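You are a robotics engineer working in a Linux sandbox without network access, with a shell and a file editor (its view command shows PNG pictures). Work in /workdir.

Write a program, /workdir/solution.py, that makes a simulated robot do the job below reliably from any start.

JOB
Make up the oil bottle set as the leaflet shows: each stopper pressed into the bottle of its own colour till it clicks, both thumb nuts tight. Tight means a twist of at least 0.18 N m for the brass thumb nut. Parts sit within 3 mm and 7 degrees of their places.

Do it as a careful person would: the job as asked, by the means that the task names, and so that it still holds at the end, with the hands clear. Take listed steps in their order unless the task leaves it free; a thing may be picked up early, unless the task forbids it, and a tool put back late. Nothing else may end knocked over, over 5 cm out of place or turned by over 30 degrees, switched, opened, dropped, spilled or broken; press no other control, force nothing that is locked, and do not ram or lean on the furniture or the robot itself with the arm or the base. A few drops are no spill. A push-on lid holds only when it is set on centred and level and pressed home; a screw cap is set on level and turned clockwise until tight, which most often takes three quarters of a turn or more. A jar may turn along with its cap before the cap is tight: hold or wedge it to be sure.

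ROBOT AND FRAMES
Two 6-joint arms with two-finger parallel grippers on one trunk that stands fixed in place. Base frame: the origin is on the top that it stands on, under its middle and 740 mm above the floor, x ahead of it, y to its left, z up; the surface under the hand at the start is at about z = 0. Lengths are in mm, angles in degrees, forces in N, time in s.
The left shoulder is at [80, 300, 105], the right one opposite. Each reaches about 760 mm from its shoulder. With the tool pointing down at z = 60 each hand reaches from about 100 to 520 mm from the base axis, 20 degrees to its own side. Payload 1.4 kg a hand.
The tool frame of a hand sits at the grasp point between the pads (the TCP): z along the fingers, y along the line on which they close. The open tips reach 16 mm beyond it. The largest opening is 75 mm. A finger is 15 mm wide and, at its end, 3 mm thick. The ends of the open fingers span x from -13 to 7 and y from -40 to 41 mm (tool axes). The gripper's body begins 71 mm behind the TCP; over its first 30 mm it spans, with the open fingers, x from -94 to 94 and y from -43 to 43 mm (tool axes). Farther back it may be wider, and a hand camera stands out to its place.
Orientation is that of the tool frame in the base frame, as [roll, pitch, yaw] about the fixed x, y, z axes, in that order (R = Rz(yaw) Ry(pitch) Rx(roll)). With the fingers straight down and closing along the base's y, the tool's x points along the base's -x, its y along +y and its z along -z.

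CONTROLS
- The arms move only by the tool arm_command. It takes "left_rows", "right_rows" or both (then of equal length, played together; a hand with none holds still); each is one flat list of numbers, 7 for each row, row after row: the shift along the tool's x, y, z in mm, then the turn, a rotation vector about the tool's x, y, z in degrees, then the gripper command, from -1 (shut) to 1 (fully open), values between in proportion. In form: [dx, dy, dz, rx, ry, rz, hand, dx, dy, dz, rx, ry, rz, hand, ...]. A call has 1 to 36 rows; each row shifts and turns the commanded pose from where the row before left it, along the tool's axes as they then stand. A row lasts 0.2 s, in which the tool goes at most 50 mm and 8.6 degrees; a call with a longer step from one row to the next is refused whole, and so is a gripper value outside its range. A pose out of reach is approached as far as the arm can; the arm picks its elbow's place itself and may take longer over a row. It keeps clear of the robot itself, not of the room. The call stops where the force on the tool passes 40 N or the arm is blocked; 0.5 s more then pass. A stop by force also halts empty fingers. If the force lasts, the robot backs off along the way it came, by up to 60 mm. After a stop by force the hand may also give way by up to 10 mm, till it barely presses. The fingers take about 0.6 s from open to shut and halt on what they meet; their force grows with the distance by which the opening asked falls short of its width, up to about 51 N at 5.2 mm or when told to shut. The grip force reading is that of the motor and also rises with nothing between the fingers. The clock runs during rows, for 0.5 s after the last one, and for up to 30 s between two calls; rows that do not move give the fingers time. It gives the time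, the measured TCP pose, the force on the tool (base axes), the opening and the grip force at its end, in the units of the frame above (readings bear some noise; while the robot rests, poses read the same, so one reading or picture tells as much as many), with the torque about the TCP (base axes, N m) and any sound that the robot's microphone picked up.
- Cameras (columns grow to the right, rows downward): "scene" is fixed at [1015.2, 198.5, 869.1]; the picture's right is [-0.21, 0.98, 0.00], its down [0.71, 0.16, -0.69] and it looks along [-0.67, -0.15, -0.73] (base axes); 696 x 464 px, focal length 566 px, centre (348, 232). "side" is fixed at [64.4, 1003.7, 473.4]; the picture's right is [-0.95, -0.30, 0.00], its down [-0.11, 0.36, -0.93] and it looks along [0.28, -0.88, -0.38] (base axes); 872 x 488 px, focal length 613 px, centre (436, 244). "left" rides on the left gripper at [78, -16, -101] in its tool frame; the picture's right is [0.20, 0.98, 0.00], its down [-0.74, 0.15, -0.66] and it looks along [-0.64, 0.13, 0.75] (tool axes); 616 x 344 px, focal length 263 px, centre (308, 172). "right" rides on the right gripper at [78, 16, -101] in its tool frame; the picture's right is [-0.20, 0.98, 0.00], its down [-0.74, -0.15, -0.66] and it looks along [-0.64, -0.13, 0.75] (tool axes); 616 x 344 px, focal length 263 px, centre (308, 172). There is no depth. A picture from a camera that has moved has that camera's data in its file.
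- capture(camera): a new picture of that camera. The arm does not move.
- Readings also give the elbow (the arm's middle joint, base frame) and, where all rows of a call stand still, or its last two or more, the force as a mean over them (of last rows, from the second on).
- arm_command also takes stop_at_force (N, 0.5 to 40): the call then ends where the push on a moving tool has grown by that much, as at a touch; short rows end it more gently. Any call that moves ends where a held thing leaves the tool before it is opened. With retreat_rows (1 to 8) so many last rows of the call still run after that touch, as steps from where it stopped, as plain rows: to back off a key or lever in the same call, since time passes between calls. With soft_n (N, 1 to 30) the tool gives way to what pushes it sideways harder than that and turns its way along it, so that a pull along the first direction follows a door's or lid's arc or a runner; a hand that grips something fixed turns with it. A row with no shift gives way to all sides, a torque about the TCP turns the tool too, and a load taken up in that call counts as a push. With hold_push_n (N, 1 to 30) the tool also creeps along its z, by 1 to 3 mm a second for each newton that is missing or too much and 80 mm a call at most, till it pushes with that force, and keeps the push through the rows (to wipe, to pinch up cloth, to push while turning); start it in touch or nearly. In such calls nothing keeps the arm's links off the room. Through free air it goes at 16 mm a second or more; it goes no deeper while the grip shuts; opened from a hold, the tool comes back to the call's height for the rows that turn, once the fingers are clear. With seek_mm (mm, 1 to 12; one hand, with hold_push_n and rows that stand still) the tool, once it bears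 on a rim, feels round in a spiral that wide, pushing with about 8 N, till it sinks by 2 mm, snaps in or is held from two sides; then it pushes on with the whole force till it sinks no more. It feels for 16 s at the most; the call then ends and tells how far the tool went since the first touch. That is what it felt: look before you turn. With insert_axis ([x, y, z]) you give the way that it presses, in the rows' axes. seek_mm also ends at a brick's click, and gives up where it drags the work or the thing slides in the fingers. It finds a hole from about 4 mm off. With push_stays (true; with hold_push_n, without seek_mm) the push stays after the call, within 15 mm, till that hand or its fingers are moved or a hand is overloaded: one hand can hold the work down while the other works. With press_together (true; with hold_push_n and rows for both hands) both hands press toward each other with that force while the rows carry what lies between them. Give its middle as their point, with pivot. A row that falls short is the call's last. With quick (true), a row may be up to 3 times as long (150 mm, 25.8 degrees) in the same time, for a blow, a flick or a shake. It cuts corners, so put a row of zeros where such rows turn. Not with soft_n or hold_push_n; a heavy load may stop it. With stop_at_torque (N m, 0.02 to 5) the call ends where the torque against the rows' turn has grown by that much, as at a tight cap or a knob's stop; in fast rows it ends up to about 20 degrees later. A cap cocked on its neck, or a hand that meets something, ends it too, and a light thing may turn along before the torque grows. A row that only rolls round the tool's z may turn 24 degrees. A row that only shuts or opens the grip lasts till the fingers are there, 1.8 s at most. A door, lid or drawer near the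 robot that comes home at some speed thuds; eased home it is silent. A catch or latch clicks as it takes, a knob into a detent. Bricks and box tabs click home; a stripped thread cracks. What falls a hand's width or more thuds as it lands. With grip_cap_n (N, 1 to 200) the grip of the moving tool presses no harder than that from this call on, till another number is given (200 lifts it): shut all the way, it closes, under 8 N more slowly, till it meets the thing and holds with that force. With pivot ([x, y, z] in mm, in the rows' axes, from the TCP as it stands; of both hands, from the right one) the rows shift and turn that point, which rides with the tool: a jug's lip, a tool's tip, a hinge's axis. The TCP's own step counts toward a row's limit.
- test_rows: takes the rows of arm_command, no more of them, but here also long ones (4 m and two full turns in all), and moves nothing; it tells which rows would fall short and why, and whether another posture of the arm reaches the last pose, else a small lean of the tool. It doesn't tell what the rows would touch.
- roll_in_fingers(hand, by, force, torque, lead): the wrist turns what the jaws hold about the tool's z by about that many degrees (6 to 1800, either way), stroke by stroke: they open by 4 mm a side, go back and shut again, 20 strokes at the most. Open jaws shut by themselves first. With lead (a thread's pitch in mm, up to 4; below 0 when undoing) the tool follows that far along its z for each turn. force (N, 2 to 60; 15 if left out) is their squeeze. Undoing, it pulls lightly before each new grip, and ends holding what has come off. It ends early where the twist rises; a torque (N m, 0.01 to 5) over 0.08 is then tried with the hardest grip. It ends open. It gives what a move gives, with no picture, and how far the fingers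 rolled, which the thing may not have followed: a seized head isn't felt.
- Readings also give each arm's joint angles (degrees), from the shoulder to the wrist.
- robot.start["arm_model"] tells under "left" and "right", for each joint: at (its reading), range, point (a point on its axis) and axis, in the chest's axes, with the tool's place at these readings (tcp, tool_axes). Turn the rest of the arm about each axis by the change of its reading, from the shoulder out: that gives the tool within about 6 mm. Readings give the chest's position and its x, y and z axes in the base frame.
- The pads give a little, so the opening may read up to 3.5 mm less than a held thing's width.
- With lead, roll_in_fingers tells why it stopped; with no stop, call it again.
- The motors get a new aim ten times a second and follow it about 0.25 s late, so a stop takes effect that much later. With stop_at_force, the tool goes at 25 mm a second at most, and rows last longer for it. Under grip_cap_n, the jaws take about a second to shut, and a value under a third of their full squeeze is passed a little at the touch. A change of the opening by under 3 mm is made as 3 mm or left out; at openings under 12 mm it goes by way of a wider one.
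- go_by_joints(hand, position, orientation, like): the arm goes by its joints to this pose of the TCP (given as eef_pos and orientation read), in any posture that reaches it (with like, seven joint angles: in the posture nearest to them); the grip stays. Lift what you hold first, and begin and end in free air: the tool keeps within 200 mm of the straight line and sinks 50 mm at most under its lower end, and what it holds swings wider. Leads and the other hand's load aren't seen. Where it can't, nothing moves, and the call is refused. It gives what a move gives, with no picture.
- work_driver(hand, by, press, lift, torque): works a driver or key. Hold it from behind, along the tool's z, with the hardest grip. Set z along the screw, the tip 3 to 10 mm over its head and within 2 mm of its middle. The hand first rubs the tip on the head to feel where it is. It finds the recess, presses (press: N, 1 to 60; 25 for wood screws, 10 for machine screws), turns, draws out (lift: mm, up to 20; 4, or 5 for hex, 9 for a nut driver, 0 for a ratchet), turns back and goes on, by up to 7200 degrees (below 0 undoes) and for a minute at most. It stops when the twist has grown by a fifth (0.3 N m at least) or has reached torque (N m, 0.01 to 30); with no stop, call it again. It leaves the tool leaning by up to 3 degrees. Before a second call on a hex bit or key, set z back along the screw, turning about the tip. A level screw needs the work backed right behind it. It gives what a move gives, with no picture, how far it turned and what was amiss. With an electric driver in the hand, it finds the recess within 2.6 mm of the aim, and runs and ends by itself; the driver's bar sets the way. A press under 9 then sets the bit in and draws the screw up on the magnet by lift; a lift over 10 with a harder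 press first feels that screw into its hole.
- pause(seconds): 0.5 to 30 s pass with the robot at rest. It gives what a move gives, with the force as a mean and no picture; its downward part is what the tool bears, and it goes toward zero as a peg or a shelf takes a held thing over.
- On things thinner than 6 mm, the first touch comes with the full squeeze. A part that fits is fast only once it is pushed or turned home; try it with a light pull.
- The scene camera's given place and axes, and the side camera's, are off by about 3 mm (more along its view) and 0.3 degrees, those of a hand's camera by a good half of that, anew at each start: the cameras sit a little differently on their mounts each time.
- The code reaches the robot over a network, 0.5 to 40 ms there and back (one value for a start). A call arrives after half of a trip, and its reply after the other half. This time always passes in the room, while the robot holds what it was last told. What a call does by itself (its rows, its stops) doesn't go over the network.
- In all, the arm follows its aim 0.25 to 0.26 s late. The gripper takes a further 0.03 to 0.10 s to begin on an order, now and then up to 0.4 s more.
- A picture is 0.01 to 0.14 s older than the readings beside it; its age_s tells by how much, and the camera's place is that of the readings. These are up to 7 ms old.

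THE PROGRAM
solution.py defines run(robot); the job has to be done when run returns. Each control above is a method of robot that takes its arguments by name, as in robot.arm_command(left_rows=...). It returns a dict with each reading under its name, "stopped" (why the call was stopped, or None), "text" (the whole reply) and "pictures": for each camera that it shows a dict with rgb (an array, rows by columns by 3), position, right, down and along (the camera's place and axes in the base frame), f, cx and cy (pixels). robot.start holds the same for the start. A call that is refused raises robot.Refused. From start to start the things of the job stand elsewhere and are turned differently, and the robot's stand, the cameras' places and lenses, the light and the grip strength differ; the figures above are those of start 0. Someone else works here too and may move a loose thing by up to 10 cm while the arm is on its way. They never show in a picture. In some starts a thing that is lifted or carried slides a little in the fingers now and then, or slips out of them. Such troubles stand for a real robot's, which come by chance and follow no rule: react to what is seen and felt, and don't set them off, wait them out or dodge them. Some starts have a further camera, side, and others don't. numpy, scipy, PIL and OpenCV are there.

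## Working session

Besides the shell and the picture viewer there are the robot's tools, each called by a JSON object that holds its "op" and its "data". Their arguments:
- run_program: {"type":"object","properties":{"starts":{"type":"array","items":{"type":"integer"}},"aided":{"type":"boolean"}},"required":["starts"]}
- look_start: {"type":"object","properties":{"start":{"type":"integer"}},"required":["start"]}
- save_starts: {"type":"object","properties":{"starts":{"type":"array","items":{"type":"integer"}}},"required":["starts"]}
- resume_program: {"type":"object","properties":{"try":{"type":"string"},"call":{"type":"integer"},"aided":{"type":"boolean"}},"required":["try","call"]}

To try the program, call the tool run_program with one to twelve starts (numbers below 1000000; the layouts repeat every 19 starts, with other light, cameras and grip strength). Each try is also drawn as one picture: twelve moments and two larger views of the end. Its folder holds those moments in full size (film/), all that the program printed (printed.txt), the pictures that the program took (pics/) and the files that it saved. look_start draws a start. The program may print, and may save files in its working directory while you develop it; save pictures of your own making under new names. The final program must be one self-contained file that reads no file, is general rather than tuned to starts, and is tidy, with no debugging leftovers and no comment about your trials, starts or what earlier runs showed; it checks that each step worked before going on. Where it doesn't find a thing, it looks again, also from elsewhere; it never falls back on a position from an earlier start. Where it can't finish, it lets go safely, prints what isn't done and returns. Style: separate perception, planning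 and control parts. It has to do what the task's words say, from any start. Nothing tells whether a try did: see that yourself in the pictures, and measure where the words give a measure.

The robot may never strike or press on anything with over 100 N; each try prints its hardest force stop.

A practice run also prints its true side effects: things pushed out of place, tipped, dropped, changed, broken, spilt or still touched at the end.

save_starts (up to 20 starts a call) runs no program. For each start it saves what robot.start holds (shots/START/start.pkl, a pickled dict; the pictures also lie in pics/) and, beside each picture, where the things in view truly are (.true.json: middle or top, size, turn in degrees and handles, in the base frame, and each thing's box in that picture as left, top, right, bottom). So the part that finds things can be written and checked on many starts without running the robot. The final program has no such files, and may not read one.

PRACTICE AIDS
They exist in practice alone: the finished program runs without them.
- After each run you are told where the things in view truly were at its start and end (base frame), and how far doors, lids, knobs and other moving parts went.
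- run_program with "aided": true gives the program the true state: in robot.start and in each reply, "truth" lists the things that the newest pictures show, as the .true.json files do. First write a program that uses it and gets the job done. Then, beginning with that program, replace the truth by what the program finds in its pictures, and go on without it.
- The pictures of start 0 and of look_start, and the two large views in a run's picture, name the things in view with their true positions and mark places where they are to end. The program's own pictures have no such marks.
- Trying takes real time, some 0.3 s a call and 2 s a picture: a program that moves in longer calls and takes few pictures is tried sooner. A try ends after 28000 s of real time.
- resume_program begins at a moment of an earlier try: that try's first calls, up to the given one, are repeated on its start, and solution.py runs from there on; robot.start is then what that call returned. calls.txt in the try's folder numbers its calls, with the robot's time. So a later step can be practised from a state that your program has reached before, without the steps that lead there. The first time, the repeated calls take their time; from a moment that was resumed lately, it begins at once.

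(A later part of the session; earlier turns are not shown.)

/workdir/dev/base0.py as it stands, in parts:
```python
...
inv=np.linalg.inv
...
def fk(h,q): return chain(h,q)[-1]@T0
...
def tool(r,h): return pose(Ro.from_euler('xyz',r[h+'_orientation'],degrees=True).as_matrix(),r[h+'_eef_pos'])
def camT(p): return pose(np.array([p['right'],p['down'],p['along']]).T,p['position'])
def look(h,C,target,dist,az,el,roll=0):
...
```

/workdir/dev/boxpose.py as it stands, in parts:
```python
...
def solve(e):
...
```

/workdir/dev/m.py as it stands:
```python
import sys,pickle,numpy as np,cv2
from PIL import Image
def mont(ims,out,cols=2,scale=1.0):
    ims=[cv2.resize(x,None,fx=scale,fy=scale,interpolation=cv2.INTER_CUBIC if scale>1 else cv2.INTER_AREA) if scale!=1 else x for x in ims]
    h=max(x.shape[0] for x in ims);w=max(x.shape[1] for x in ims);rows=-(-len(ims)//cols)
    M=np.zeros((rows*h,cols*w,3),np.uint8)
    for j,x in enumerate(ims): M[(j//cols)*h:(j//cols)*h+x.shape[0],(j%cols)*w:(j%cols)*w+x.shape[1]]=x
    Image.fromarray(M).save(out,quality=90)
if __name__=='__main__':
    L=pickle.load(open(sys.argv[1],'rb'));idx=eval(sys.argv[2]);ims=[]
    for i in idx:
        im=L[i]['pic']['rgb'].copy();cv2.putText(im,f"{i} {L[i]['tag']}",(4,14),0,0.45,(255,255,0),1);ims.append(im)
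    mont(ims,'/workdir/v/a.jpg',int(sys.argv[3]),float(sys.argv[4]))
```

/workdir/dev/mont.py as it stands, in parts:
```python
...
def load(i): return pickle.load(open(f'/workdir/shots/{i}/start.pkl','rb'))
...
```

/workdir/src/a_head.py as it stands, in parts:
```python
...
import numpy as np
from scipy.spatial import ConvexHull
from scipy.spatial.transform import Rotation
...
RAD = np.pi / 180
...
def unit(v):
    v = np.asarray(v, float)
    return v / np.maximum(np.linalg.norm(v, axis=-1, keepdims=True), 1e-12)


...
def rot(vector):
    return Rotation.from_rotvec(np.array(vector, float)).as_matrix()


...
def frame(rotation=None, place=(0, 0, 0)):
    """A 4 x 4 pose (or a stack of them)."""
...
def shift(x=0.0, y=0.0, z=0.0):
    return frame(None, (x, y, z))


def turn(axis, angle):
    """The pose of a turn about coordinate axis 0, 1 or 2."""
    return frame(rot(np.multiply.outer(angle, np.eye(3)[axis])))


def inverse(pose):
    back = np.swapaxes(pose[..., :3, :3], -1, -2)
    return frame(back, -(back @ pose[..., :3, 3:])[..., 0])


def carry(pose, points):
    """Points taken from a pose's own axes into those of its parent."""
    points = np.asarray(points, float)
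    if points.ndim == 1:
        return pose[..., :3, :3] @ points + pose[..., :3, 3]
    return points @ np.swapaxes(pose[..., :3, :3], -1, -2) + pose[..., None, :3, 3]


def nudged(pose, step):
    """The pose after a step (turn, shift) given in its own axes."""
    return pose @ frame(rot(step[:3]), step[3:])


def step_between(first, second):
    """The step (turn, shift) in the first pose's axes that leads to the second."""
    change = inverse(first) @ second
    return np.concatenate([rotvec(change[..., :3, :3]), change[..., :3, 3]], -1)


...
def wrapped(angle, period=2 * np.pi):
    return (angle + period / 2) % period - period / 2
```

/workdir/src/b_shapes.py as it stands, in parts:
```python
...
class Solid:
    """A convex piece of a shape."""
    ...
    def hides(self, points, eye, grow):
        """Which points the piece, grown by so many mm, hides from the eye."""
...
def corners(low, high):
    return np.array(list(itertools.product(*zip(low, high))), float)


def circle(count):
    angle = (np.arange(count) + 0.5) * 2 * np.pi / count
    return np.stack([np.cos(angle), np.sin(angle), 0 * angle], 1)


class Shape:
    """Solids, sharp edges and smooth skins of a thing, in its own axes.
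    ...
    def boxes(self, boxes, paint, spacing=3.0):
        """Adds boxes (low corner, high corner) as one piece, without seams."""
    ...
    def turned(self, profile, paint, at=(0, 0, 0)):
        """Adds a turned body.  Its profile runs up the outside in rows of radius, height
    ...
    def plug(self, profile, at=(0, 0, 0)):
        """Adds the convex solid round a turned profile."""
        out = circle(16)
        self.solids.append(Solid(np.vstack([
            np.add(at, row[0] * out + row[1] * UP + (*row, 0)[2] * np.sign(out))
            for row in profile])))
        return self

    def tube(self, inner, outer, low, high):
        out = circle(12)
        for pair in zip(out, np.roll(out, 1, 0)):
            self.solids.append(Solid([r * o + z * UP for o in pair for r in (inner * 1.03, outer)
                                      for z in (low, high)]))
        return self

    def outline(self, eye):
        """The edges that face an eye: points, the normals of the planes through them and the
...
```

View /workdir/v/a.jpg

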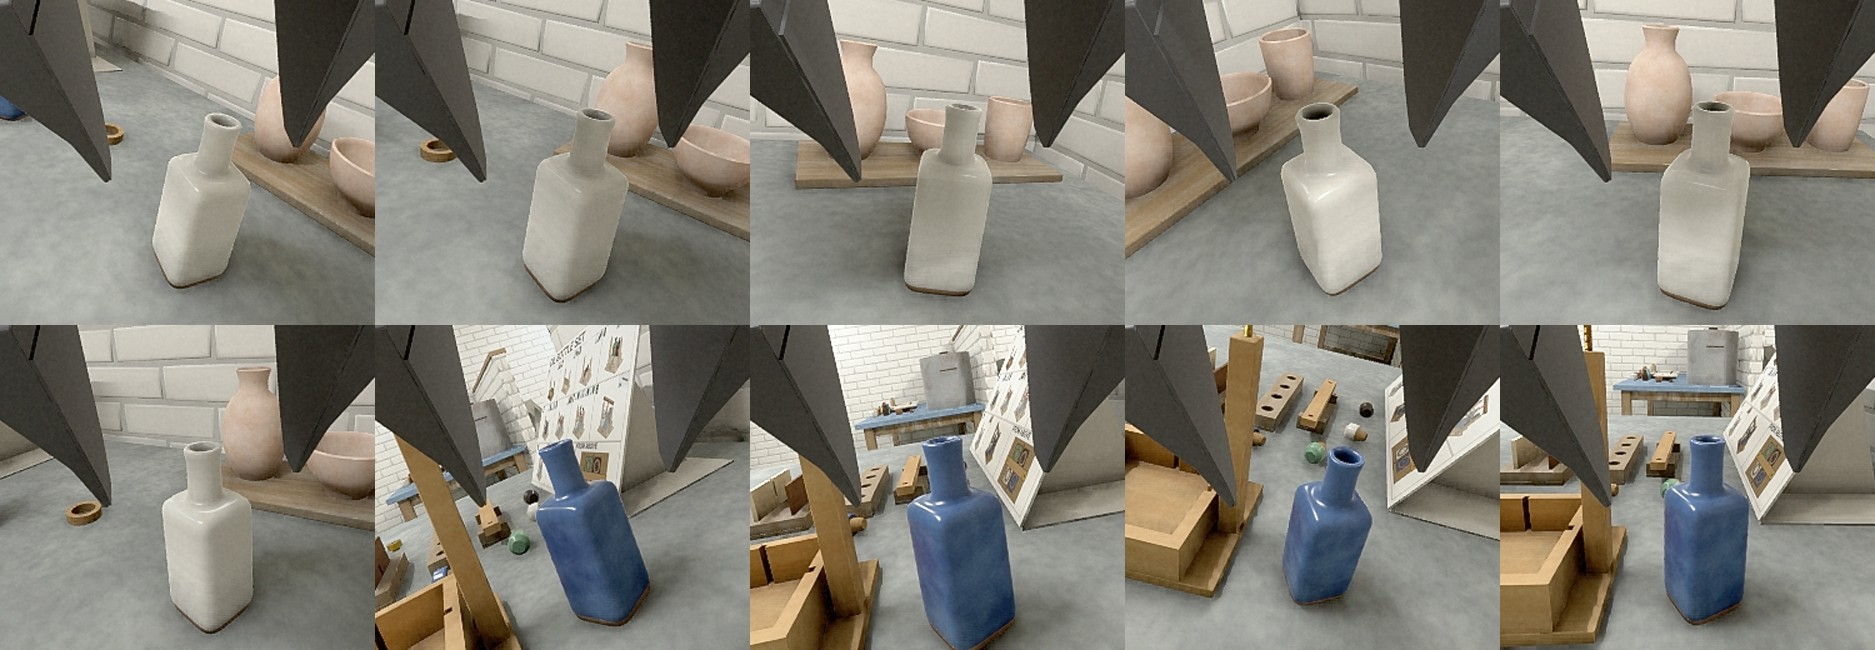

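```bash
cd /workdir; cat >> src/a_head.py <<'E'


def adjoint(pose):
    """Takes a step in a pose's own axes into those of its parent."""
    rotation = pose[:3, :3]
    return np.block([[rotation, np.zeros((3, 3))],
                     [np.cross(pose[:3, 3], rotation.T).T, rotation]])


def spread(degrees, millimetres):
    """The covariance of a step with these standard deviations."""
    return np.diag(np.r_[np.ones(3) * degrees * RAD, np.ones(3) * millimetres] ** 2)


def moved(pose, by):
    """The pose shifted along its parent's axes."""
    return frame(None, by) @ pose
E
cat > src/c_arm.py <<'E'
# ======================================================================
# The arms' geometry
# ======================================================================
SIDES = {"left": 1, "right": -1}
JOINT_AXES = (2, 1, 1, 1, 0, 2)
JOINT_POINTS = np.array([[60, 0, 0], [80, 0, 105], [80, 0, 369.05], [325, 0, 429],
                         [325, 0, 355], [325, 0, 355]])
TOOL_AT_ZERO = frame(np.diag([-1.0, 1.0, -1.0]), (281, 0, 188.7))
JOINT_LOW = np.array([-148, -88, -88, -178, -88, -118]) * RAD
JOINT_HIGH = np.array([148, 118, 85, -2, 88, 118]) * RAD
LINK_MASSES = ((1, (80, 0, 240), 1.2), (2, (210, 0, 415), 1.0), (3, (335, 0, 400), 0.45),
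               (4, (325, 0, 340), 0.4), (5, (320, 0, 270), 0.7))


def link_poses(side, joints):
    """How far each link is moved from its place at zero angles."""
    pose, poses = shift(y=300 * side), []
    for k, (axis, point) in enumerate(zip(JOINT_AXES, JOINT_POINTS)):
        rotation = rot(np.multiply.outer(joints[..., k], np.eye(3)[axis]))
        pose = pose @ frame(rotation, point - rotation @ point)
        poses.append(pose)
    return poses


def tool_pose(side, joints):
    return link_poses(side, joints)[-1] @ TOOL_AT_ZERO


def joints_for(side, pose):
    """The joint angles for a tool pose, whatever their ranges; NaN out of reach."""
    wrist = carry(pose @ inverse(TOOL_AT_ZERO), JOINT_POINTS[5]) - (60, 300 * side, 0)
    swing = np.arctan2(wrist[..., 1], wrist[..., 0])
    rest = (turn(2, -swing) @ pose @ inverse(TOOL_AT_ZERO))[..., :3, :3]
    pitch = np.arctan2(rest[..., 0, 2], rest[..., 2, 2])
    out = np.hypot(wrist[..., 0], wrist[..., 1]) + 74 * np.sin(pitch) - 20
    up = wrist[..., 2] + 74 * np.cos(pitch) - 105
    upper, fore = 264.05, np.hypot(245, 59.95)
    bend = (out ** 2 + up ** 2 - upper ** 2 - fore ** 2) / (2 * upper * fore)
    bend = np.arccos(np.where(np.abs(bend) < 0.99, bend, np.nan))
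    lift = np.arctan2(out, up) - np.arctan2(fore * np.sin(bend), upper + fore * np.cos(bend))
    elbow = bend - np.arctan2(245, 59.95)
    return np.stack([swing, lift, elbow, wrapped(pitch - lift - elbow + 1.5) - 1.5,
                     np.arcsin(np.clip(-rest[..., 1, 2], -1, 1)),
                     np.arctan2(rest[..., 1, 0], rest[..., 1, 1])], -1)


def joint_room(joints):
    """The least distance of a joint from the end of its range; far below zero out of reach."""
    return np.nan_to_num(np.minimum(joints - JOINT_LOW, JOINT_HIGH - joints).min(-1), nan=-9)


def joint_effects(side, joints):
    """The tool's step, in its own axes, for a turn of each joint."""
    links = link_poses(side, joints)
    back = inverse(links[-1] @ TOOL_AT_ZERO)
    return np.stack([adjoint(back @ link @ shift(*point))[:, axis]
                     for link, axis, point in zip(links, JOINT_AXES, JOINT_POINTS)], 1)


def weight_torques(side, joints):
    """The torque of the arm's own weight at each joint, in N m."""
    links = link_poses(side, joints)
    torques = np.zeros(joints.shape)
    for link, place, mass in LINK_MASSES:
        middle = carry(links[link], place)
        for k in range(1, link + 1):
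            lever = middle - carry(links[k], JOINT_POINTS[k])
            torques[..., k] -= 0.00981 * mass * np.cross(links[k][..., :3, JOINT_AXES[k]],
                                                         lever)[..., 2]
    return torques


def finger_corners(opening, side):
    """The corners of one finger in the tool's axes."""
    return np.array([(x, side * (opening / 2 + y), z) for x, inner, outer, z in (
        (7, 0, 2.5, 12), (-5, 0, 2.5, 12), (7, 1, 6, -16), (-30, 1, 6, -16),
        (7, 3, 23, -54), (-62, 3, 23, -54), (7, 3, 23, -72), (-62, 3, 23, -72))
        for y in (inner, outer)])


def gripper_solids(opening):
    """What of the gripper blocks its own camera's view."""
    reach = max(opening / 2 + 23, 44)
    return [Solid(finger_corners(opening, -1)), Solid(finger_corners(opening, 1)),
            Solid(corners((-90, -reach, -90), (7, reach, -66)))]
E
cat > src/d_belief.py <<'E'
# ======================================================================
# Perception: what is known about the arms, the cameras and the things
# ======================================================================
class Belief:
    """One Kalman filter over the errors of all poses."""

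    def __init__(self):
        self.covariance = np.zeros((0, 0))
        self.nodes = []

    def enrol(self, node, covariance):
        start = len(self.covariance)
        self.covariance = block_diag(self.covariance, covariance)
        self.nodes.append(node)
        return slice(start, len(self.covariance))

    def between(self, first, second):
        """The second node's pose in the first's axes (None: the room's), and its derivative."""
        pose, change = second.locate()
        if first is None:
            return pose, change
        base, base_change = first.locate()
        pose = inverse(base) @ pose
        return pose, change - adjoint(inverse(pose)) @ base_change

    def expect(self, first, second):
        """The second node's pose in the first's axes, and its covariance."""
        pose, change = self.between(first, second)
        return pose, change @ self.covariance @ change.T

    def observe(self, first, second, pose, information, pull=np.zeros(6)):
        """Takes in a measured pose of the second node in the first's axes.  A step x from
        that pose costs x information x / 2 - pull x."""
        total = np.zeros(len(self.covariance))
        for _ in range(3):
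            now, change = self.between(first, second)
            shared = self.covariance @ change.T
            gain = shared @ np.linalg.inv(np.eye(6) + information @ change @ shared)
            step = gain @ (pull - information @ (step_between(pose, now) - change @ total)) - total
            total += step
            for node in self.nodes:
                node.correct(step[node.slot])
            if np.abs(change @ step)[:3].max() < 0.3 * RAD:
                break
        self.covariance -= gain @ information @ shared.T
        self.covariance = (self.covariance + self.covariance.T) / 2

    def loosen(self, node, covariance):
        self.covariance[node.slot, node.slot] += covariance

    def reset(self, node, parent, pose, covariance):
        node.parent, node.pose = parent, pose
        self.covariance[node.slot] = self.covariance[:, node.slot] = 0
        self.loosen(node, covariance)

    def hand_over(self, node, parent):
        """From now on the node rides on this parent."""
        node.pose, change = self.between(parent, node)
        node.parent = parent
        self.covariance[node.slot] = change @ self.covariance
        self.covariance[:, node.slot] = self.covariance @ change.T


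class Node:
    """A pose in the filter.  It rides on its parent, or stands in the room."""

    def __init__(self, belief, parent, pose, covariance):
        self.belief, self.parent, self.pose = belief, parent, pose
        self.slot = belief.enrol(self, covariance)

    def locate(self):
        """The pose in the room, and its derivative by the filter's state."""
        if self.parent is None:
            pose, change = self.pose, np.zeros((6, len(self.belief.covariance)))
        else:
            pose, change = self.parent.locate()
            pose, change = pose @ self.pose, adjoint(inverse(self.pose)) @ change
        change[:, self.slot] += np.eye(6)
        return pose, change

    def where(self):
        return self.pose if self.parent is None else self.parent.where() @ self.pose

    def correct(self, step):
        if step.any():
            self.pose = nudged(self.pose, step)


class Arm:
    """An arm's readings, and by how much its tool truly lies off them.

    The errors are, six of each: the joints' zeros, their sag under weight, their slack
    (which changes as they move), the base's pose and the tool's pose (which has slack too)."""

    ZERO = np.array([2.5, 1.5, 0.7, 1.8, 2.8, 1.8]) * RAD
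    SAG = np.array([0, 0.25, 0.25, 0.3, 1.3, 0]) * RAD
    SLACK = np.r_[np.array([0.1, 0.1, 0.1, 0.15, 0.2, 0.25]) * RAD, [0.05 * RAD] * 3, [0.7] * 3]

    def __init__(self, belief, name, readings):
        self.belief, self.name, self.side = belief, name, SIDES[name]
        self.errors = np.r_[np.zeros(6), self.SAG, np.zeros(18)]
        self.slot = belief.enrol(self, block_diag(
            np.diag(np.r_[self.ZERO, 0.6 * self.SAG] ** 2), spread(0.25, 1.5),
            np.diag(self.SLACK ** 2)))
        self.joints = self.memo = None
        self.read(readings)

    def read(self, readings):
        """Takes in new readings; the slack is the less known the farther the joints went."""
        value = {key[len(self.name) + 1:]: item for key, item in readings.items()
                 if key.startswith(self.name + "_")}
        joints = (np.array(value["joint angles"])[[0, 1, 3, 4, 5, 6]] - (0, 0, 90, 90, 90, 0)) * RAD
        joints *= (-self.side, 1, 1, 1, self.side, self.side)
        if self.joints is not None:
            way = np.linalg.norm(joints - self.joints) / RAD
            self.unsettle(way / 40 + min(way, 2) / 25)
        self.joints, self.memo = joints, None
        self.reading = frame(Rotation.from_euler("xyz", value["orientation"], degrees=True)
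                             .as_matrix(), value["eef_pos"])
        self.opening, self.force = value["opening"], np.array(value["force"])
        self.torque = np.array(value["wrist_torque"])

    def unsettle(self, amount):
        kept = np.exp(-amount)
        slack = slice(self.slot.start + 18, self.slot.stop)
        self.errors[18:] *= kept
        self.belief.covariance[slack] *= kept
        self.belief.covariance[:, slack] *= kept
        self.belief.covariance[slack, slack] += np.diag(self.SLACK ** 2) * (1 - kept ** 2)
        self.memo = None

    def bent(self, joints):
        """The true angles at these readings."""
        zero, sag, _, slack, _ = self.errors.reshape(5, 6)
        return joints + zero + sag * weight_torques(self.side, joints) + slack

    def base(self):
        return nudged(shift(300), self.errors[12:18]) @ shift(-300)

    def tool_at(self, joints):
        return nudged(self.base() @ tool_pose(self.side, self.bent(joints)), self.errors[24:])

    def joints_to(self, pose):
        """The readings at which the tool truly has this pose."""
        pose = inverse(self.base()) @ pose @ inverse(nudged(np.eye(4), self.errors[24:]))
        true = joints = joints_for(self.side, pose)
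        for _ in range(2):
            known = np.nan_to_num(joints)
            joints = true + known - self.bent(known)
        return joints

    def where(self):
        if self.memo is None:
            self.memo = (self.tool_at(self.joints) @ inverse(tool_pose(self.side, self.joints))
                         @ self.reading)
        return self.memo

    def locate(self):
        pose = self.where()
        effects = joint_effects(self.side, self.bent(self.joints))
        change = np.zeros((6, len(self.belief.covariance)))
        change[:, self.slot] = np.hstack([
            effects, effects * weight_torques(self.side, self.joints),
            adjoint(inverse(pose) @ shift(300)), effects, np.eye(6)])
        return pose, change

    def correct(self, step):
        self.errors += step
        self.memo = None
E
sed -i 's/^from scipy.spatial import ConvexHull/from scipy.linalg import block_diag\nfrom scipy.spatial import ConvexHull/' src/a_head.py
cat > dev/shapes2.py <<'E'
def mirrored(low, high, axes=(0, 1)):
    signs = itertools.product(*[(1, -1) if k in axes else (1,) for k in range(3)])
    return [(np.multiply(low, sign), np.multiply(high, sign)) for sign in signs]
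def caddy_shape(F=9,W=45,I=57,G=62.6,O=68,gx=2.6,gy=3.35,p0=73.4,p1=90.8,pw=10.5,H=184.2,sr=2.8,SH=209):
    b=[((-94,-O,0),(94,O,F))]
    b+=mirrored((gx,I,1),(O,O,W))+mirrored((-9,G,1),(9,O,W),(1,))+mirrored((I,gy,1),(O,O,W))+mirrored((G,-9,1),(O,9,W),(0,))+mirrored((p0,-pw,1),(p1,pw,H),(0,))
    s=Shape().boxes(b,'wood')
    for x in (-82,82):
        pr=[(sr,H),(sr,SH),(0,SH)];s.turned(pr,'brass',(x,0,0)).plug(pr[:2],(x,0,0))
    return s
def bottle_shape(hw=25,cr=8,z1=82,z2=90,r2=21,z3=97,nr=12,H=128,mr=8.5,paint='blue',z0=1.5):
    body=[(cr,z0,hw-cr),(cr,z1,hw-cr),(cr+1,z2,r2-cr-1),(nr,z3,0)]
    return Shape().turned([(0,z0,hw-cr)]+body+[(nr,H),(mr,H),(mr,100)],paint).plug(body).tube(mr,nr,z3-3,H)
def collar_shape(ri=13.5,ro=19.5,H=11):
    return Shape().turned([(ri,H/2),(ri,0),(ro,0),(ro,H),(ri,H),(ri,H/2)],'wood').tube(ri,ro,0,H)
def nut_shape(ri=3,ro=12.8,H=16):
    return Shape().turned([(ri,H/2),(ri,0),(ro,0),(ro,H),(ri,H),(ri,H/2)],'brass').tube(ri,ro,0,H)
def stopper_shape(R=13.5,z1=12,r2=9.5,z2=16.5,r3=4,H=18,cr=8,c1=-12,c2=6.2,C=-16,paint='green'):
    head=[(R,0),(R,z1),(r2,z2),(r3,H)];cork=[(c2,C),(cr,c1),(cr,0)]
    return Shape().turned([(cr,0)]+head+[(0,H)],paint).turned([(0,C)]+cork,'wood').plug(head).plug(cork)
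def pale_shape(L=61.5,T=3,H=56,sw=2.5,sz=28):
    return Shape().boxes([((-L,-T,0),(L,T,sz))]+mirrored((sw,-T,0),(L,T,H),(0,)),'pale')
def dark_shape(L=61.5,T=2,H=56,sw=3.5,sz=28):
    return Shape().boxes([((-L,-T,sz),(L,T,H))]+mirrored((sw,-T,0),(L,T,H),(0,)),'dark')
def handle_shape(L=96,W=11,H=12,hr=4,hx=82):
    s=Shape().boxes([((-L,-W,0),(L,W,H))],'wood')
    for x in (-hx,hx): s.rim(hr,H,(0,1),(-1,0),'wood',(x,0,0))
    return s
def rack_shape(L=70,W=40,H=16):
    return Shape().boxes([((-L,-W,0),(L,W,H))],'wood')
def block_shape(L=100,W=18,H=22,hr=9,p=50):
    s=Shape().boxes([((-L,-W,0),(L,W,H))],'wood')
    for x in (-1.5,-.5,.5,1.5): s.rim(hr,H,(0,1),(-1,0),'wood',(x*p,0,0))
    return s
def rest_shape(L=75,W=14,H=5,a=63,w=11,top=23,b=75):
    return Shape().boxes([((-L,-W,0),(L,W,H))]+mirrored((a,-w,1),(b,w,top),(0,)),'wood')
E
cat > dev/lib.py <<'E'
import glob,os
os.environ['OPENBLAS_NUM_THREADS']='1'
for _f in sorted(glob.glob('/workdir/src/[a-z]_*.py')): exec(compile(open(_f).read(),_f,'exec'))
E
python3 - <<'E'
import sys; sys.path.insert(0,'/workdir/dev')
from lib import *
import base0 as b0, pickle,time
q=np.array([.3,.4,-.1,-.9,.3,.7]);T=tool_pose(1,q);print(np.abs(T-b0.fk('left',q)).max(),joints_for(1,T))
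A=pickle.load(open('dev/cams.pkl','rb'))
np.set_printoptions(precision=2,suppress=True,linewidth=170)
for st in (4,5,2):
  B=Belief();S=[a for a in A if a['st']==st];arms={h:Arm(B,h,S[0]['read']) for h in SIDES}
  cams={h:Node(B,arms[h],[a for a in S if a['h']==h][0]['C'],spread(.17,1.7)) for h in SIDES}
  cad=Node(B,None,S[0]['T'],spread((.01,.01,.4),(.4,.4,.1)));chi=[];E=[];t=time.time()
  for a in S:
    for h in arms: arms[h].read(a['read'])
    Z=inverse(a['pose'])@a['T'];Ad=adjoint(Z);H=Ad.T@a['H']@Ad/16;H=np.linalg.inv(np.linalg.inv(H)+spread(.05,.1))
    p,C=B.expect(cams[a['h']],cad);r=step_between(p,Z);chi.append(r@np.linalg.solve(C+np.linalg.inv(H),r));E.append((Ad@r)*([57.3]*3+[1]*3))
    B.observe(cams[a['h']],cad,Z,H)
  print(st,np.round(chi),(time.time()-t)/len(S))
  for h in arms: e=arms[h].errors;print('  ',e[:12]/RAD,e[12:15]/RAD,e[15:18],step_between([a for a in S if a['h']==h][0]['C'],cams[h].pose)*([57.3]*3+[1]*3))
E
```

```text
0.0 [ 0.3  0.4 -0.1 -0.9  0.3  0.7]
4 [ 3.  4.  6.  8.  2.  7. 18.  7. 11.  4.  3.  3.  5.  1.  6.  4.  1.  1.  3.  5.  2.  3.  5.  5.  5.  1.  2.  0.  4.  4.  2.  2.  3.  1.  2.  2.  3.  2.  2.  1.  5.  1.
  1.  2.  1.  1.  0.  0.  2.  1.  2.  1.  1.  1.  2.  1.  2.  0.  1.  1.  2.  1.  0.  1.  1.  1.  1.  0.  1.  1.  1.] 0.0037516909585872168
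   [ 2.17 -0.07 -0.4   3.27 -2.13 -0.89  0.    0.11  0.12  0.43  1.02  0.  ] [ 0.14 -0.   -0.56] [ 5.05 -1.33 -1.46] [ 0.12 -0.14 -0.11  0.18 -2.29  2.15]
   [-0.73  0.03 -0.27  0.01  2.16 -0.69  0.    0.04  0.11  0.28  0.55  0.  ] [-0.16 -0.4   0.34] [ 0.96 -1.76  0.25] [ 0.   -0.07 -0.03 -0.64  1.23  2.7 ]
5 [  8.   4.   2.   3.   1.   3.   7.   1.   1.  20.  45.  33.  33.  10.  31.  30.   2.  18.   2.   6.   1.   1.   3.   2.   3.   3.   8. 171.   1.   4.   3.   0.   2.
   2.   1.   5.   4.   2.   6.   5.   1.   2.   2.   1.   2.   1.   0.   0.   2.   1.   1.   2.   0.   1.   1.   1.   5.   3.   1.   2.   1.   1.   1.   2.   1.   1.
   1.   2.   0.   1.   1.   1.] 0.0038518872525956896
   [-1.87 -1.18 -0.29 -3.61  1.32 -3.79  0.    0.17  0.24  0.11 -0.73  0.  ] [0.09 0.05 0.54] [-4.88  1.3   2.69] [ 0.06 -0.1  -0.05  0.01  0.83 -0.04]
   [ 0.65 -0.15 -0.62 -0.11 -2.8   0.7   0.    0.05  0.13  0.31  0.39  0.  ] [-0.36 -0.37 -0.34] [-1.54  1.03  0.99] [-0.07  0.06  0.08 -1.17 -0.46  0.3 ]
2 [ 3. 12.  2.  5.  1.  4.  1.  2.  2.  6.  3.  3.  2.  4.  2.  5.  1.  1.  1.  1.  1.  4.  6.  3.  2.  2.  1.  0.  3.  2.  1.  1.  1.  2.  1.  1.  2.  8.  1.  2.  2.  1.
  4.  2.  0.  3.  4.  2.  2.  1.  1.  3.  1.  3.  0.  1.  2.  2.  1.  4.  3.  5.  1.  1.  3.  2.  0.  0.  1.  8.  1.  3.] 0.0036788152323828805
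   [ 0.24  0.02 -0.22  1.81  2.71 -0.54  0.    0.09  0.15  0.4   0.21  0.  ] [ 0.32 -0.24 -0.13] [ 2.95 -2.6  -0.42] [ 0.13  0.15  0.09  1.38 -1.56  2.16]
   [ 1.29  0.31 -0.95 -1.23 -1.58  0.21  0.    0.08  0.13  0.19  1.14  0.  ] [-0.01 -0.55 -0.02] [-1.18 -1.18  1.86] [-0.03 -0.18 -0.14 -0.92 -0.63 -2.18]
```

```bash
cd /workdir; python3 - <<'E'
import re
s=open('src/d_belief.py').read()
s=s.replace("SAG = np.array([0, 0.25, 0.25, 0.3, 1.3, 0]) * RAD","SAG = np.array([0, 0.09, 0.15, 0.3, 0.6, 0]) * RAD").replace("0.6 * self.SAG] ** 2), spread(0.25, 1.5)","0.7 * self.SAG] ** 2), spread(0.35, 2.5)")
open('src/d_belief.py','w').write(s)
E
cat > src/e_vision.py <<'E'
# ======================================================================
# Perception: fitting a shape to a picture
# ======================================================================
class Picture:
    """A camera's picture, prepared for finding edges and paints."""

    def __init__(self, data, camera):
        self.camera, self.focal = camera, data["f"]
        self.centre = np.array([data["cx"], data["cy"]]) - 0.5
        self.rgb = np.asarray(data["rgb"], np.float32)
        self.size = np.array(self.rgb.shape[1::-1])
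        self.channels = self.rgb @ np.float32([[1 / 3, 0.7, -0.5], [1 / 3, 0, 1], [1 / 3, -0.7, -0.5]])
        self.maps, self.blockers = {}, []

    def project(self, points):
        return points[..., :2] / np.maximum(points[..., 2:], 10) * self.focal + self.centre

    def rays(self, pixels):
        pixels = np.asarray(pixels, float)
        return np.concatenate([(pixels - self.centre) / self.focal, 0 * pixels[..., :1] + 1], -1)

    def tones(self):
        """Each pixel's lightness, redness and blueness against those of the table."""
        if "tones" not in self.maps:
            logs = np.log(cv2.GaussianBlur(self.rgb, (0, 0), 0.6) + 10)
            tones = logs @ np.float32([[1 / 3, 1, 0], [1 / 3, -1, -1], [1 / 3, 0, 1]])
            pixels = np.mgrid[0:self.size[0]:6, 0:self.size[1]:6].reshape(2, -1).T
            pose = self.camera.where()
            rays = self.rays(pixels) @ pose[:3, :3].T
            ground = pose[:3, 3] - rays * pose[2, 3] / np.minimum(rays[:, 2:], -1e-3)
            bare = (np.abs(ground[:, :2] - (270, 50)) < (380, 650)).all(1)
            for solid in self.blockers:
                bare &= ~solid.hides(self.rays(pixels) * 500, np.zeros(3), 3)
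            self.maps["tones"] = tones - self.camera.table_tone(
                tones[pixels[bare, 1], pixels[bare, 0]])
        return self.maps["tones"]

    def paint(self, name):
        """How much each pixel looks like a paint, from 0 to 1."""
        if name not in self.maps:
            self.maps[name] = likeness(self.tones(), name)
        return self.maps[name]

    def flow(self):
        """The edges' strength (up to 1) and direction, as twice their angle."""
        if "flow" not in self.maps:
            smooth = cv2.GaussianBlur(self.channels, (0, 0), 0.7)
            gx, gy = (cv2.Sobel(smooth, cv2.CV_32F, *way, scale=1 / 8) for way in ((1, 0), (0, 1)))
            xx, yy, xy = (cv2.transform(a * b, np.ones((1, 3))) for a, b in ((gx, gx), (gy, gy), (gx, gy)))
            norm = xx + yy + (1.5 + 0.03 * smooth[..., 0]) ** 2
            self.maps["flow"] = np.dstack([(xx - yy) / norm, 2 * xy / norm])
        return self.maps["flow"]

    def blurred(self, name, blur):
        if (name, blur) not in self.maps:
            image = self.flow() if name == "flow" else self.paint(name)
            self.maps[name, blur] = cv2.GaussianBlur(image, (0, 0), blur) if blur > 1 else image
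        return self.maps[name, blur]


def sample(image, pixels):
    """The image's values at an array of rows of pixels."""
    return cv2.remap(image, pixels.astype(np.float32), None, cv2.INTER_LINEAR,
                     borderMode=cv2.BORDER_REPLICATE)


class Contour:
    """The points on a shape's edges that a picture should show, at a pose in the camera's axes."""

    def __init__(self, picture, shape, pose, others=(), most=400):
        self.picture = picture
        eye = inverse(pose)[:3, 3]
        points, across, paints, outer = shape.outline(eye)
        keep = np.arange(len(points))
        if len(keep) > 2 * most:
            keep = np.linspace(0, len(keep) - 1, 2 * most).astype(int)
        near = points[keep] + unit(eye - points[keep]) * 1.5
        keep = keep[~np.any([solid.hides(near, eye, -0.5) for solid in shape.solids], 0)]
        self.whole = max(len(keep), 1)
        seen = carry(pose, points[keep])
        keep = keep[(seen[:, 2] > 25) & (np.abs(picture.project(seen) - picture.size / 2)
                                         < picture.size / 2 - 4).all(1)]
        for solids, place, margin in [(picture.blockers, np.eye(4), 2.0), *others]:
            back = inverse(place)
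            for solid in solids:
                if len(keep):
                    keep = keep[~solid.hides(carry(back @ pose, points[keep]), back[:3, 3], margin)]
        self.share = len(keep) / self.whole
        if len(keep) > most:
            keep = keep[np.linspace(0, len(keep) - 1, most).astype(int)]
        self.points, self.across = points[keep], across[keep]
        self.paints, self.outer = paints[keep], outer[keep]

    def __len__(self):
        return len(self.points)

    def drawn(self, pose, pick=slice(None)):
        """The pixels of the points and the edges' normals there, at one pose or at many."""
        across = self.across[pick] @ np.swapaxes(pose[..., :2, :3], -1, -2)
        return self.picture.project(carry(pose, self.points[pick])), unit(across)

    def slopes(self, pose):
        """How far each pixel moves, in its two axes, for a step of the pose."""
        seen = carry(pose, self.points)
        lens = np.zeros((len(seen), 2, 3))
        lens[:, 0, 0] = lens[:, 1, 1] = 1
        lens[:, :, 2] = -seen[:, :2] / seen[:, 2:]
        lens = lens * (self.picture.focal / seen[:, 2, None, None]) @ pose[:3, :3]
        return np.concatenate([np.cross(self.points[:, None], lens), lens], 2)

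    def scores(self, poses, blur, most=90):
        """How well the edges and paints agree with the picture at each pose."""
        pick = np.unique(np.linspace(0, len(self) - 1, most).astype(int))
        pixels, normals = self.drawn(poses, pick)
        flow = sample(self.picture.blurred("flow", blur), pixels)
        nx, ny = normals[..., 0], normals[..., 1]
        score = (flow[..., 0] * (nx * nx - ny * ny) + flow[..., 1] * 2 * nx * ny) * blur ** 0.6
        for paint in set(self.paints[pick]) - {PAINTS.index("crease")}:
            image, mine = self.picture.blurred(PAINTS[paint], blur), self.paints[pick] == paint
            aside = normals[:, mine] * (0.8 + blur * 0.7)
            score[:, mine] += 0.7 * (sample(image, pixels[:, mine] - aside) - 0.6
                                     * self.outer[pick][mine] * sample(image, pixels[:, mine] + aside))
        return score.mean(1)

    def offsets(self, pose, reach):
        """How far along its normal each point's nearest edge lies, and how clear that is."""
        pixels, normals = self.drawn(pose)
        steps = np.arange(-reach - 1.5, reach + 1.51, 0.5)
        line = pixels[:, None] + normals[:, None] * steps[:, None]
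        along = normals[:, None, ::-1] * (1, -1)
        values = sum(sample(self.picture.channels, line + along * k) for k in (-1, 0, 1)) / 3
        rise = np.linalg.norm(values[:, 4:] + values[:, 3:-1] - values[:, 1:-3] - values[:, :-4],
                              axis=2) / 2
        clear = (rise / (0.04 * values[:, 2:-2, 0] + 2.5))[:, 1:-1]
        steps = steps[3:-3]
        clear = (clear > 0.8) * clear ** 2 / (clear ** 2 + 4)
        clear *= (rise[:, 1:-1] >= rise[:, :-2]) & (rise[:, 1:-1] > rise[:, 2:])
        best = (clear * np.exp(-(steps / reach) ** 2 * 1.4)).argmax(1)
        rows = np.arange(len(best))
        before, peak, after = (rise[rows, best + k] for k in range(3))
        fine = 0.25 * (before - after) / np.minimum(before - 2 * peak + after, -1e-6)
        return steps[best] + np.clip(fine, -0.5, 0.5), clear[rows, best]


def root_of(covariance):
    values, vectors = np.linalg.eigh(covariance)
    return vectors * np.sqrt(np.maximum(values, 0))


def search(contour, pose, covariance, effort=1200):
    """The best-scoring pose within the uncertainty about a pose, coarse to fine; and its score."""
    root = root_of(covariance)
    moves = contour.slopes(pose) @ root
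    sizes, ways = np.linalg.eigh(np.einsum("nai,naj->ij", moves, moves) / len(moves))
    sizes, root = np.sqrt(np.maximum(sizes, 1e-9)), root @ ways
    blur = 1
    while blur < 16 and np.prod(np.maximum(1, 2.2 * sizes / blur)) > effort:
        blur *= 2
    random = np.random.default_rng(0)
    count = int(np.clip(3 * np.prod(np.maximum(1, 2.2 * sizes / blur)), 40, effort))
    tries = random.normal(size=(count, 6)) * 1.35 * (sizes > 0.3 * blur)
    tries[0] = 0
    for blur in [b for b in (16, 8, 4, 2, 1) if b <= blur] + [1]:
        steps = tries @ root.T
        poses = pose @ frame(rot(steps[:, :3]), steps[:, 3:])
        scores = contour.scores(poses, blur)
        best = np.argsort(0.006 * dot(tries, tries) - scores)[:8]
        found = poses[best[0]], scores[best[0]]
        jitter = random.normal(size=(effort // 50, 8, 6)) * np.minimum(0.7, 0.6 * blur / sizes)
        jitter[0] = 0
        tries = (tries[best] + jitter).reshape(-1, 6)
    return found


class Fit:
    """A contour's pose, drawn onto the picture's edges from a start, under a prior."""

    def __init__(self, contour, start, prior, covariance, reaches=(3, 2.5, 2)):
        self.contour, self.pose = contour, start
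        for reach in reaches:
            offsets, clear = contour.offsets(self.pose, reach)
            pixels, normals = contour.drawn(self.pose)
            slopes = np.einsum("na,nai->ni", normals, contour.slopes(self.pose))
            length = len(np.unique((pixels / 3).astype(int), axis=0))
            trust = np.sqrt(20 * length) / len(contour) / (0.25 * reach) ** 2
            away, step = step_between(self.pose, prior), np.zeros(6)
            for _ in range(4):
                weights = trust * clear / (1 + ((offsets - slopes @ step) / (0.25 * reach)) ** 2)
                self.information = (slopes.T * weights) @ slopes
                pull = (slopes.T * weights) @ offsets
                step = away + covariance @ np.linalg.solve(
                    np.eye(6) + self.information @ covariance, pull - self.information @ away)
            self.pose, self.pull = nudged(self.pose, step), pull - self.information @ step
        self.length = length
        self.matched = np.mean((np.abs(offsets - slopes @ step) < 0.9) * np.minimum(2.5 * clear, 1))
        away = step_between(self.pose, prior)
        self.surprise = away @ np.linalg.solve(covariance + spread(0.1, 0.2), away)

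    def painted(self):
        """How much of what lies just inside the contour has the right paint."""
        contour = self.contour
        pixels, normals = contour.drawn(self.pose)
        inside = [sample(contour.picture.paint(PAINTS[paint]),
                         (pixels - 1.5 * normals)[None, contour.paints == paint])[0]
                  for paint in set(contour.paints) - {PAINTS.index("crease")}]
        return np.concatenate(inside).mean() if inside else 0.0

    def measurement(self):
        """The pose, information and pull for the filter, less what the shapes may be off."""
        soften = np.linalg.inv(np.eye(6) + self.information @ spread(0.1, 0.15))
        return self.pose, soften @ self.information, soften @ self.pull


class Camera(Node):
    """A camera that is fixed in the room or rides on an arm."""

    def __init__(self, belief, data, arm=None):
        axes = np.array([data["right"], data["down"], data["along"]]).T
        pose = frame(Rotation.from_matrix(axes).as_matrix(), data["position"])
        if arm:
            super().__init__(belief, arm, inverse(arm.reading) @ pose, spread(0.2, 1.8))
        else:
            super().__init__(belief, None, pose, spread(0.35, (3, 3, 6)))
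        self.tones = []

    def develop(self, data):
        picture = Picture(data, self)
        if self.parent:
            back = inverse(self.pose)
            picture.blockers = [Solid(carry(back, solid.points))
                                for solid in gripper_solids(self.parent.opening)]
        return picture

    def table_tone(self, tones):
        """The table's tone in a picture, from pixels that look at it or at things on it."""
        usual = np.median(self.tones, 0) if self.tones else np.zeros(3)
        grey = tones[np.abs(tones[:, 1:] - usual[1:]).max(1) < (0.08 if self.tones else 0.22)]
        if len(grey) > 150:
            self.tones.append(np.r_[np.percentile(grey[:, 0], 60), np.median(grey[:, 1:], 0)])
            return np.float32(self.tones[-1])
        return np.float32(usual if self.tones else (4.8, 0, 0))
E
cat > dev/tmp_paint.py <<'E'
def likeness(t,name): return np.zeros(t.shape[:2],np.float32)
E
cat > dev/dv.py <<'E'
import sys; sys.path.insert(0,'/workdir/dev')
import lib
from lib import *
import pickle,time,json
from m import mont
np.set_printoptions(precision=2,suppress=True,linewidth=170)
DEG=np.array([1/RAD]*3+[1]*3)
def overlay(pic,items,S=2):
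    im=cv2.resize((255*(pic.rgb/255)**.75).astype(np.uint8),None,fx=S,fy=S,interpolation=cv2.INTER_CUBIC)
    for it in items:
        c,p=it[:2];col=it[2] if len(it)>2 else (0,255,255)
        if len(c):
            for u in c.drawn(p)[0]: cv2.circle(im,tuple(np.round((u+.5)*S-.5).astype(int)),1 if S>2.5 else 0,col,-1)
    return im
def truth_pose(t):
    n=t['name'];c=np.array(t['centre'],float);Rz=turn(2,t['yaw']*RAD)
    if 'stopper' in n: return shift(*c)@Rz@turn(1,t['tilt']*RAD)@shift(z=-1)
    z=6 if 'divider' in n else 23 if 'handle' in n else 0
    return shift(c[0],c[1],z if t['tilt']==0 and t['foot_top_z'][0]<24 else t['foot_top_z'][0])@Rz
E
cat > dev/fs1.py <<'E'
from dv import *
for f in ('tmp_paint','shapes2'): exec(open(f'/workdir/dev/{f}.py').read(),lib.__dict__)
from lib import *
def load(path):
    L=pickle.load(open(path,'rb'));B=Belief();arms={h:Arm(B,h,L[0]['read']) for h in SIDES};cams={}
    for e in L:
        if e['cam'] in SIDES and e['cam'] not in cams:
            a=Arm(Belief(),e['cam'],e['read']);cams[e['cam']]=Camera(B,e['pic'],a);cams[e['cam']].parent=arms[e['cam']]
    return L,B,arms,cams
if __name__=='__main__':
    L,B,arms,cams=load('runs/006_start4/log.pkl')
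    for e in L[::2]:
        for a in arms.values(): a.read(e['read'])
        p=cams[e['cam']].develop(e['pic']);p.tones();print(e['cam'],cams[e['cam']].tones[-1],end=' ')
    for i in range(19):
        s=pickle.load(open(f'shots/{i}/start.pkl','rb'));B=Belief();arms={h:Arm(B,h,s) for h in SIDES};print('\n',i,end=' ')
        for n,d in s['pictures'].items():
            c=Camera(B,d,arms.get(n));c.develop(d).tones();print(n,c.tones[-1] if c.tones else None,end=' ')
E
python3 dev/fs1.py
```

```text
left [ 4.85  0.01 -0.15] left [ 4.82  0.   -0.15] left [ 4.82 -0.   -0.15] left [ 4.88 -0.   -0.15] left [ 4.76  0.01 -0.17] left [ 4.77  0.   -0.15] left [ 4.74  0.01 -0.16] left [ 5.01  0.   -0.16] left [ 4.74  0.   -0.16] left [ 4.81  0.   -0.16] left [ 4.83 -0.   -0.15] left [ 5.03 -0.   -0.15] left [ 4.78  0.   -0.15] left [ 4.9   0.   -0.16] left [ 4.8   0.01 -0.16] right [ 4.88 -0.02 -0.06] right [ 5.08 -0.02 -0.05] right [ 4.91 -0.01 -0.06] right [ 4.99 -0.02 -0.06] right [ 4.88 -0.02 -0.06] right [ 5.05 -0.02 -0.05] right [ 4.96 -0.02 -0.06] right [ 4.83 -0.02 -0.06] right [ 4.77 -0.01 -0.07] 
 0 scene [ 4.72 -0.02 -0.09] right [ 4.83  0.01 -0.11] left [ 4.96 -0.05 -0.08] side [ 4.83 -0.01 -0.09] 
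 1 scene [ 4.96 -0.06 -0.16] right [ 4.99 -0.01 -0.12] left [ 4.93  0.02 -0.13] side [ 4.85  0.02 -0.12] 
 2 scene [ 4.79 -0.01 -0.11] right [ 4.85  0.01 -0.11] left [ 4.78 -0.01 -0.1 ] side [ 4.79 -0.03 -0.09] 
 3 scene [ 4.84 -0.03 -0.07] right [ 4.9  -0.09 -0.06] left [ 4.89 -0.04 -0.08] side [ 4.97 -0.05 -0.06] 
 4 scene [ 4.85  0.01 -0.07] right [ 4.89 -0.02 -0.06] left [ 4.83  0.   -0.15] side [ 4.97  0.04 -0.08] 
 5 scene [ 4.7   0.05 -0.13] right [ 4.81  0.01 -0.13] left [ 4.88 -0.04 -0.08] side [ 4.81  0.05 -0.14] 
 6 scene [ 4.86 -0.02 -0.06] right [ 4.87 -0.01 -0.09] left [ 4.9  -0.02 -0.08] side [ 4.82 -0.02 -0.07] 
 7 scene [ 4.86 -0.03 -0.05] right [ 4.93 -0.03 -0.06] left [ 4.89 -0.06 -0.05] side [ 4.82 -0.01 -0.07] 
 8 scene [ 4.76 -0.04 -0.05] right [ 4.66  0.04 -0.12] left [ 4.87 -0.   -0.08] side [ 4.85  0.   -0.09] 
 9 scene [ 4.79  0.02 -0.12] right [ 4.77  0.06 -0.12] left [ 4.91  0.05 -0.12] side [ 4.76  0.04 -0.11] 
 10 scene [ 4.94  0.04 -0.11] right [ 5.13  0.04 -0.13] left [ 5.05  0.03 -0.1 ] side [ 5.02  0.03 -0.12] 
 11 scene [ 4.87 -0.03 -0.11] right [ 4.88  0.01 -0.15] left [ 5.01 -0.02 -0.13] side [ 4.8   0.02 -0.16] 
 12 scene [ 4.87 -0.04 -0.09] right [ 4.84  0.01 -0.14] left [ 4.91 -0.06 -0.08] side [ 4.71  0.02 -0.15] 
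 13 scene [ 4.8   0.05 -0.13] right [ 4.96  0.   -0.1 ] left [ 4.98  0.03 -0.13] side [ 4.9   0.01 -0.11] 
 14 scene [ 4.9  -0.01 -0.11] right [ 4.86 -0.05 -0.09] left [ 4.87 -0.01 -0.11] side [ 4.8   0.05 -0.14] 
 15 scene [ 4.72 -0.01 -0.08] right [ 4.97 -0.03 -0.05] left [ 4.82  0.02 -0.1 ] side [ 4.87  0.01 -0.06] 
 16 scene [ 4.76  0.   -0.13] right [ 4.81  0.04 -0.17] left [ 4.89  0.02 -0.15] side [ 4.85  0.05 -0.17] 
 17 scene [ 4.71 -0.03 -0.1 ] right [ 4.77 -0.04 -0.09] left [ 4.75 -0.12 -0.04] side [ 4.68 -0.03 -0.09] 
 18 scene [ 4.92 -0.01 -0.08] right [ 4.97 -0.   -0.11] left [ 5.13 -0.04 -0.08] side [ 4.99 -0.04 -0.09] 
```

```bash
cd /workdir; cat > dev/fs2.py <<'E'
from fs1 import *
import inspect
L,B,arms,cams=load('runs/006_start4/log.pkl')
S=[a for a in pickle.load(open('dev/cams.pkl','rb')) if a['st']==4]
cad=Node(B,None,S[0]['T'],spread((.01,.01,.4),(.4,.4,.1)))
for a in S:
    for h in arms: arms[h].read(a['read'])
    Z=inverse(a['pose'])@a['T'];Ad=adjoint(Z);H=Ad.T@a['H']@Ad/16;H=np.linalg.inv(np.linalg.inv(H)+spread(.05,.1));B.observe(cams[a['h']],cad,Z,H)
KIND={'caddy':'caddy','pale':'pale','dark':'dark','handle':'handle','bottle':'bottle','collar':'collar','nut':'nut','stopper':'stopper'}
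things=[]
for t in L[0]['truth']:
    k=[v for a,v in KIND.items() if a in t['name']][0]
    if k=='caddy': n=cad
    elif k=='stopper':
        T=truth_pose(t);n=Node(B,None,T,spread((3,2,.01),1.))
    else: n=Node(B,None,truth_pose(t),spread((.02,.02,.4),(.4,.4,.3 if k in('pale','dark','handle') else .05)))
    n.kind=k;things.append(n)
def add(k,x,y,yaw,s=6):
    n=Node(B,None,shift(x,y)@turn(2,yaw*RAD),spread((.01,.01,s/2),(s,s,.01)));n.kind=k;things.append(n)
add('rack',255,315,-90,1);add('rest',437,343,-93,1);add('block',365,330,-90,10)
PAR={k:{a:b.default for a,b in inspect.signature(getattr(lib,k+'_shape')).parameters.items() if a!='paint'} for k in {n.kind for n in things}}
try:
    for k,v in json.load(open('dev/par.json')).items(): PAR[k].update(v)
except FileNotFoundError: pass
SH={k:getattr(lib,k+'_shape')(**PAR[k]) for k in PAR}
def contour(p,n,shape=None):
    T=inverse(p.camera.where());return Contour(p,shape or SH[n.kind],T@n.where(),[(SH[o.kind].solids,T@o.where(),.7) for o in things if o is not n])
if __name__=='__main__':
  ims=[]
  for i in eval(sys.argv[1]):
    e=L[i]
    for a in arms.values(): a.read(e['read'])
    p=cams[e['cam']].develop(e['pic'])
    for n in things:
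        if n.kind in ('rack','rest','block','stopper'): continue
        c=contour(p,n)
        if len(c)>20:
            T,C=B.expect(p.camera,n);T2,s=search(c,T,C);f=Fit(c,T2,T,C)
            if f.matched>.5 and f.surprise<20: B.observe(p.camera,n,*f.measurement())
    im=overlay(p,[(contour(p,n),B.between(p.camera,n)[0]) for n in things],3);ims.append(im[:720,450:1400])
  mont(ims,'v/a.jpg',2,1)
E
time python3 dev/fs2.py "[1,10,16,24]"
```

```text
real	0m1.403s
user	0m1.339s
sys	0m0.056s
```

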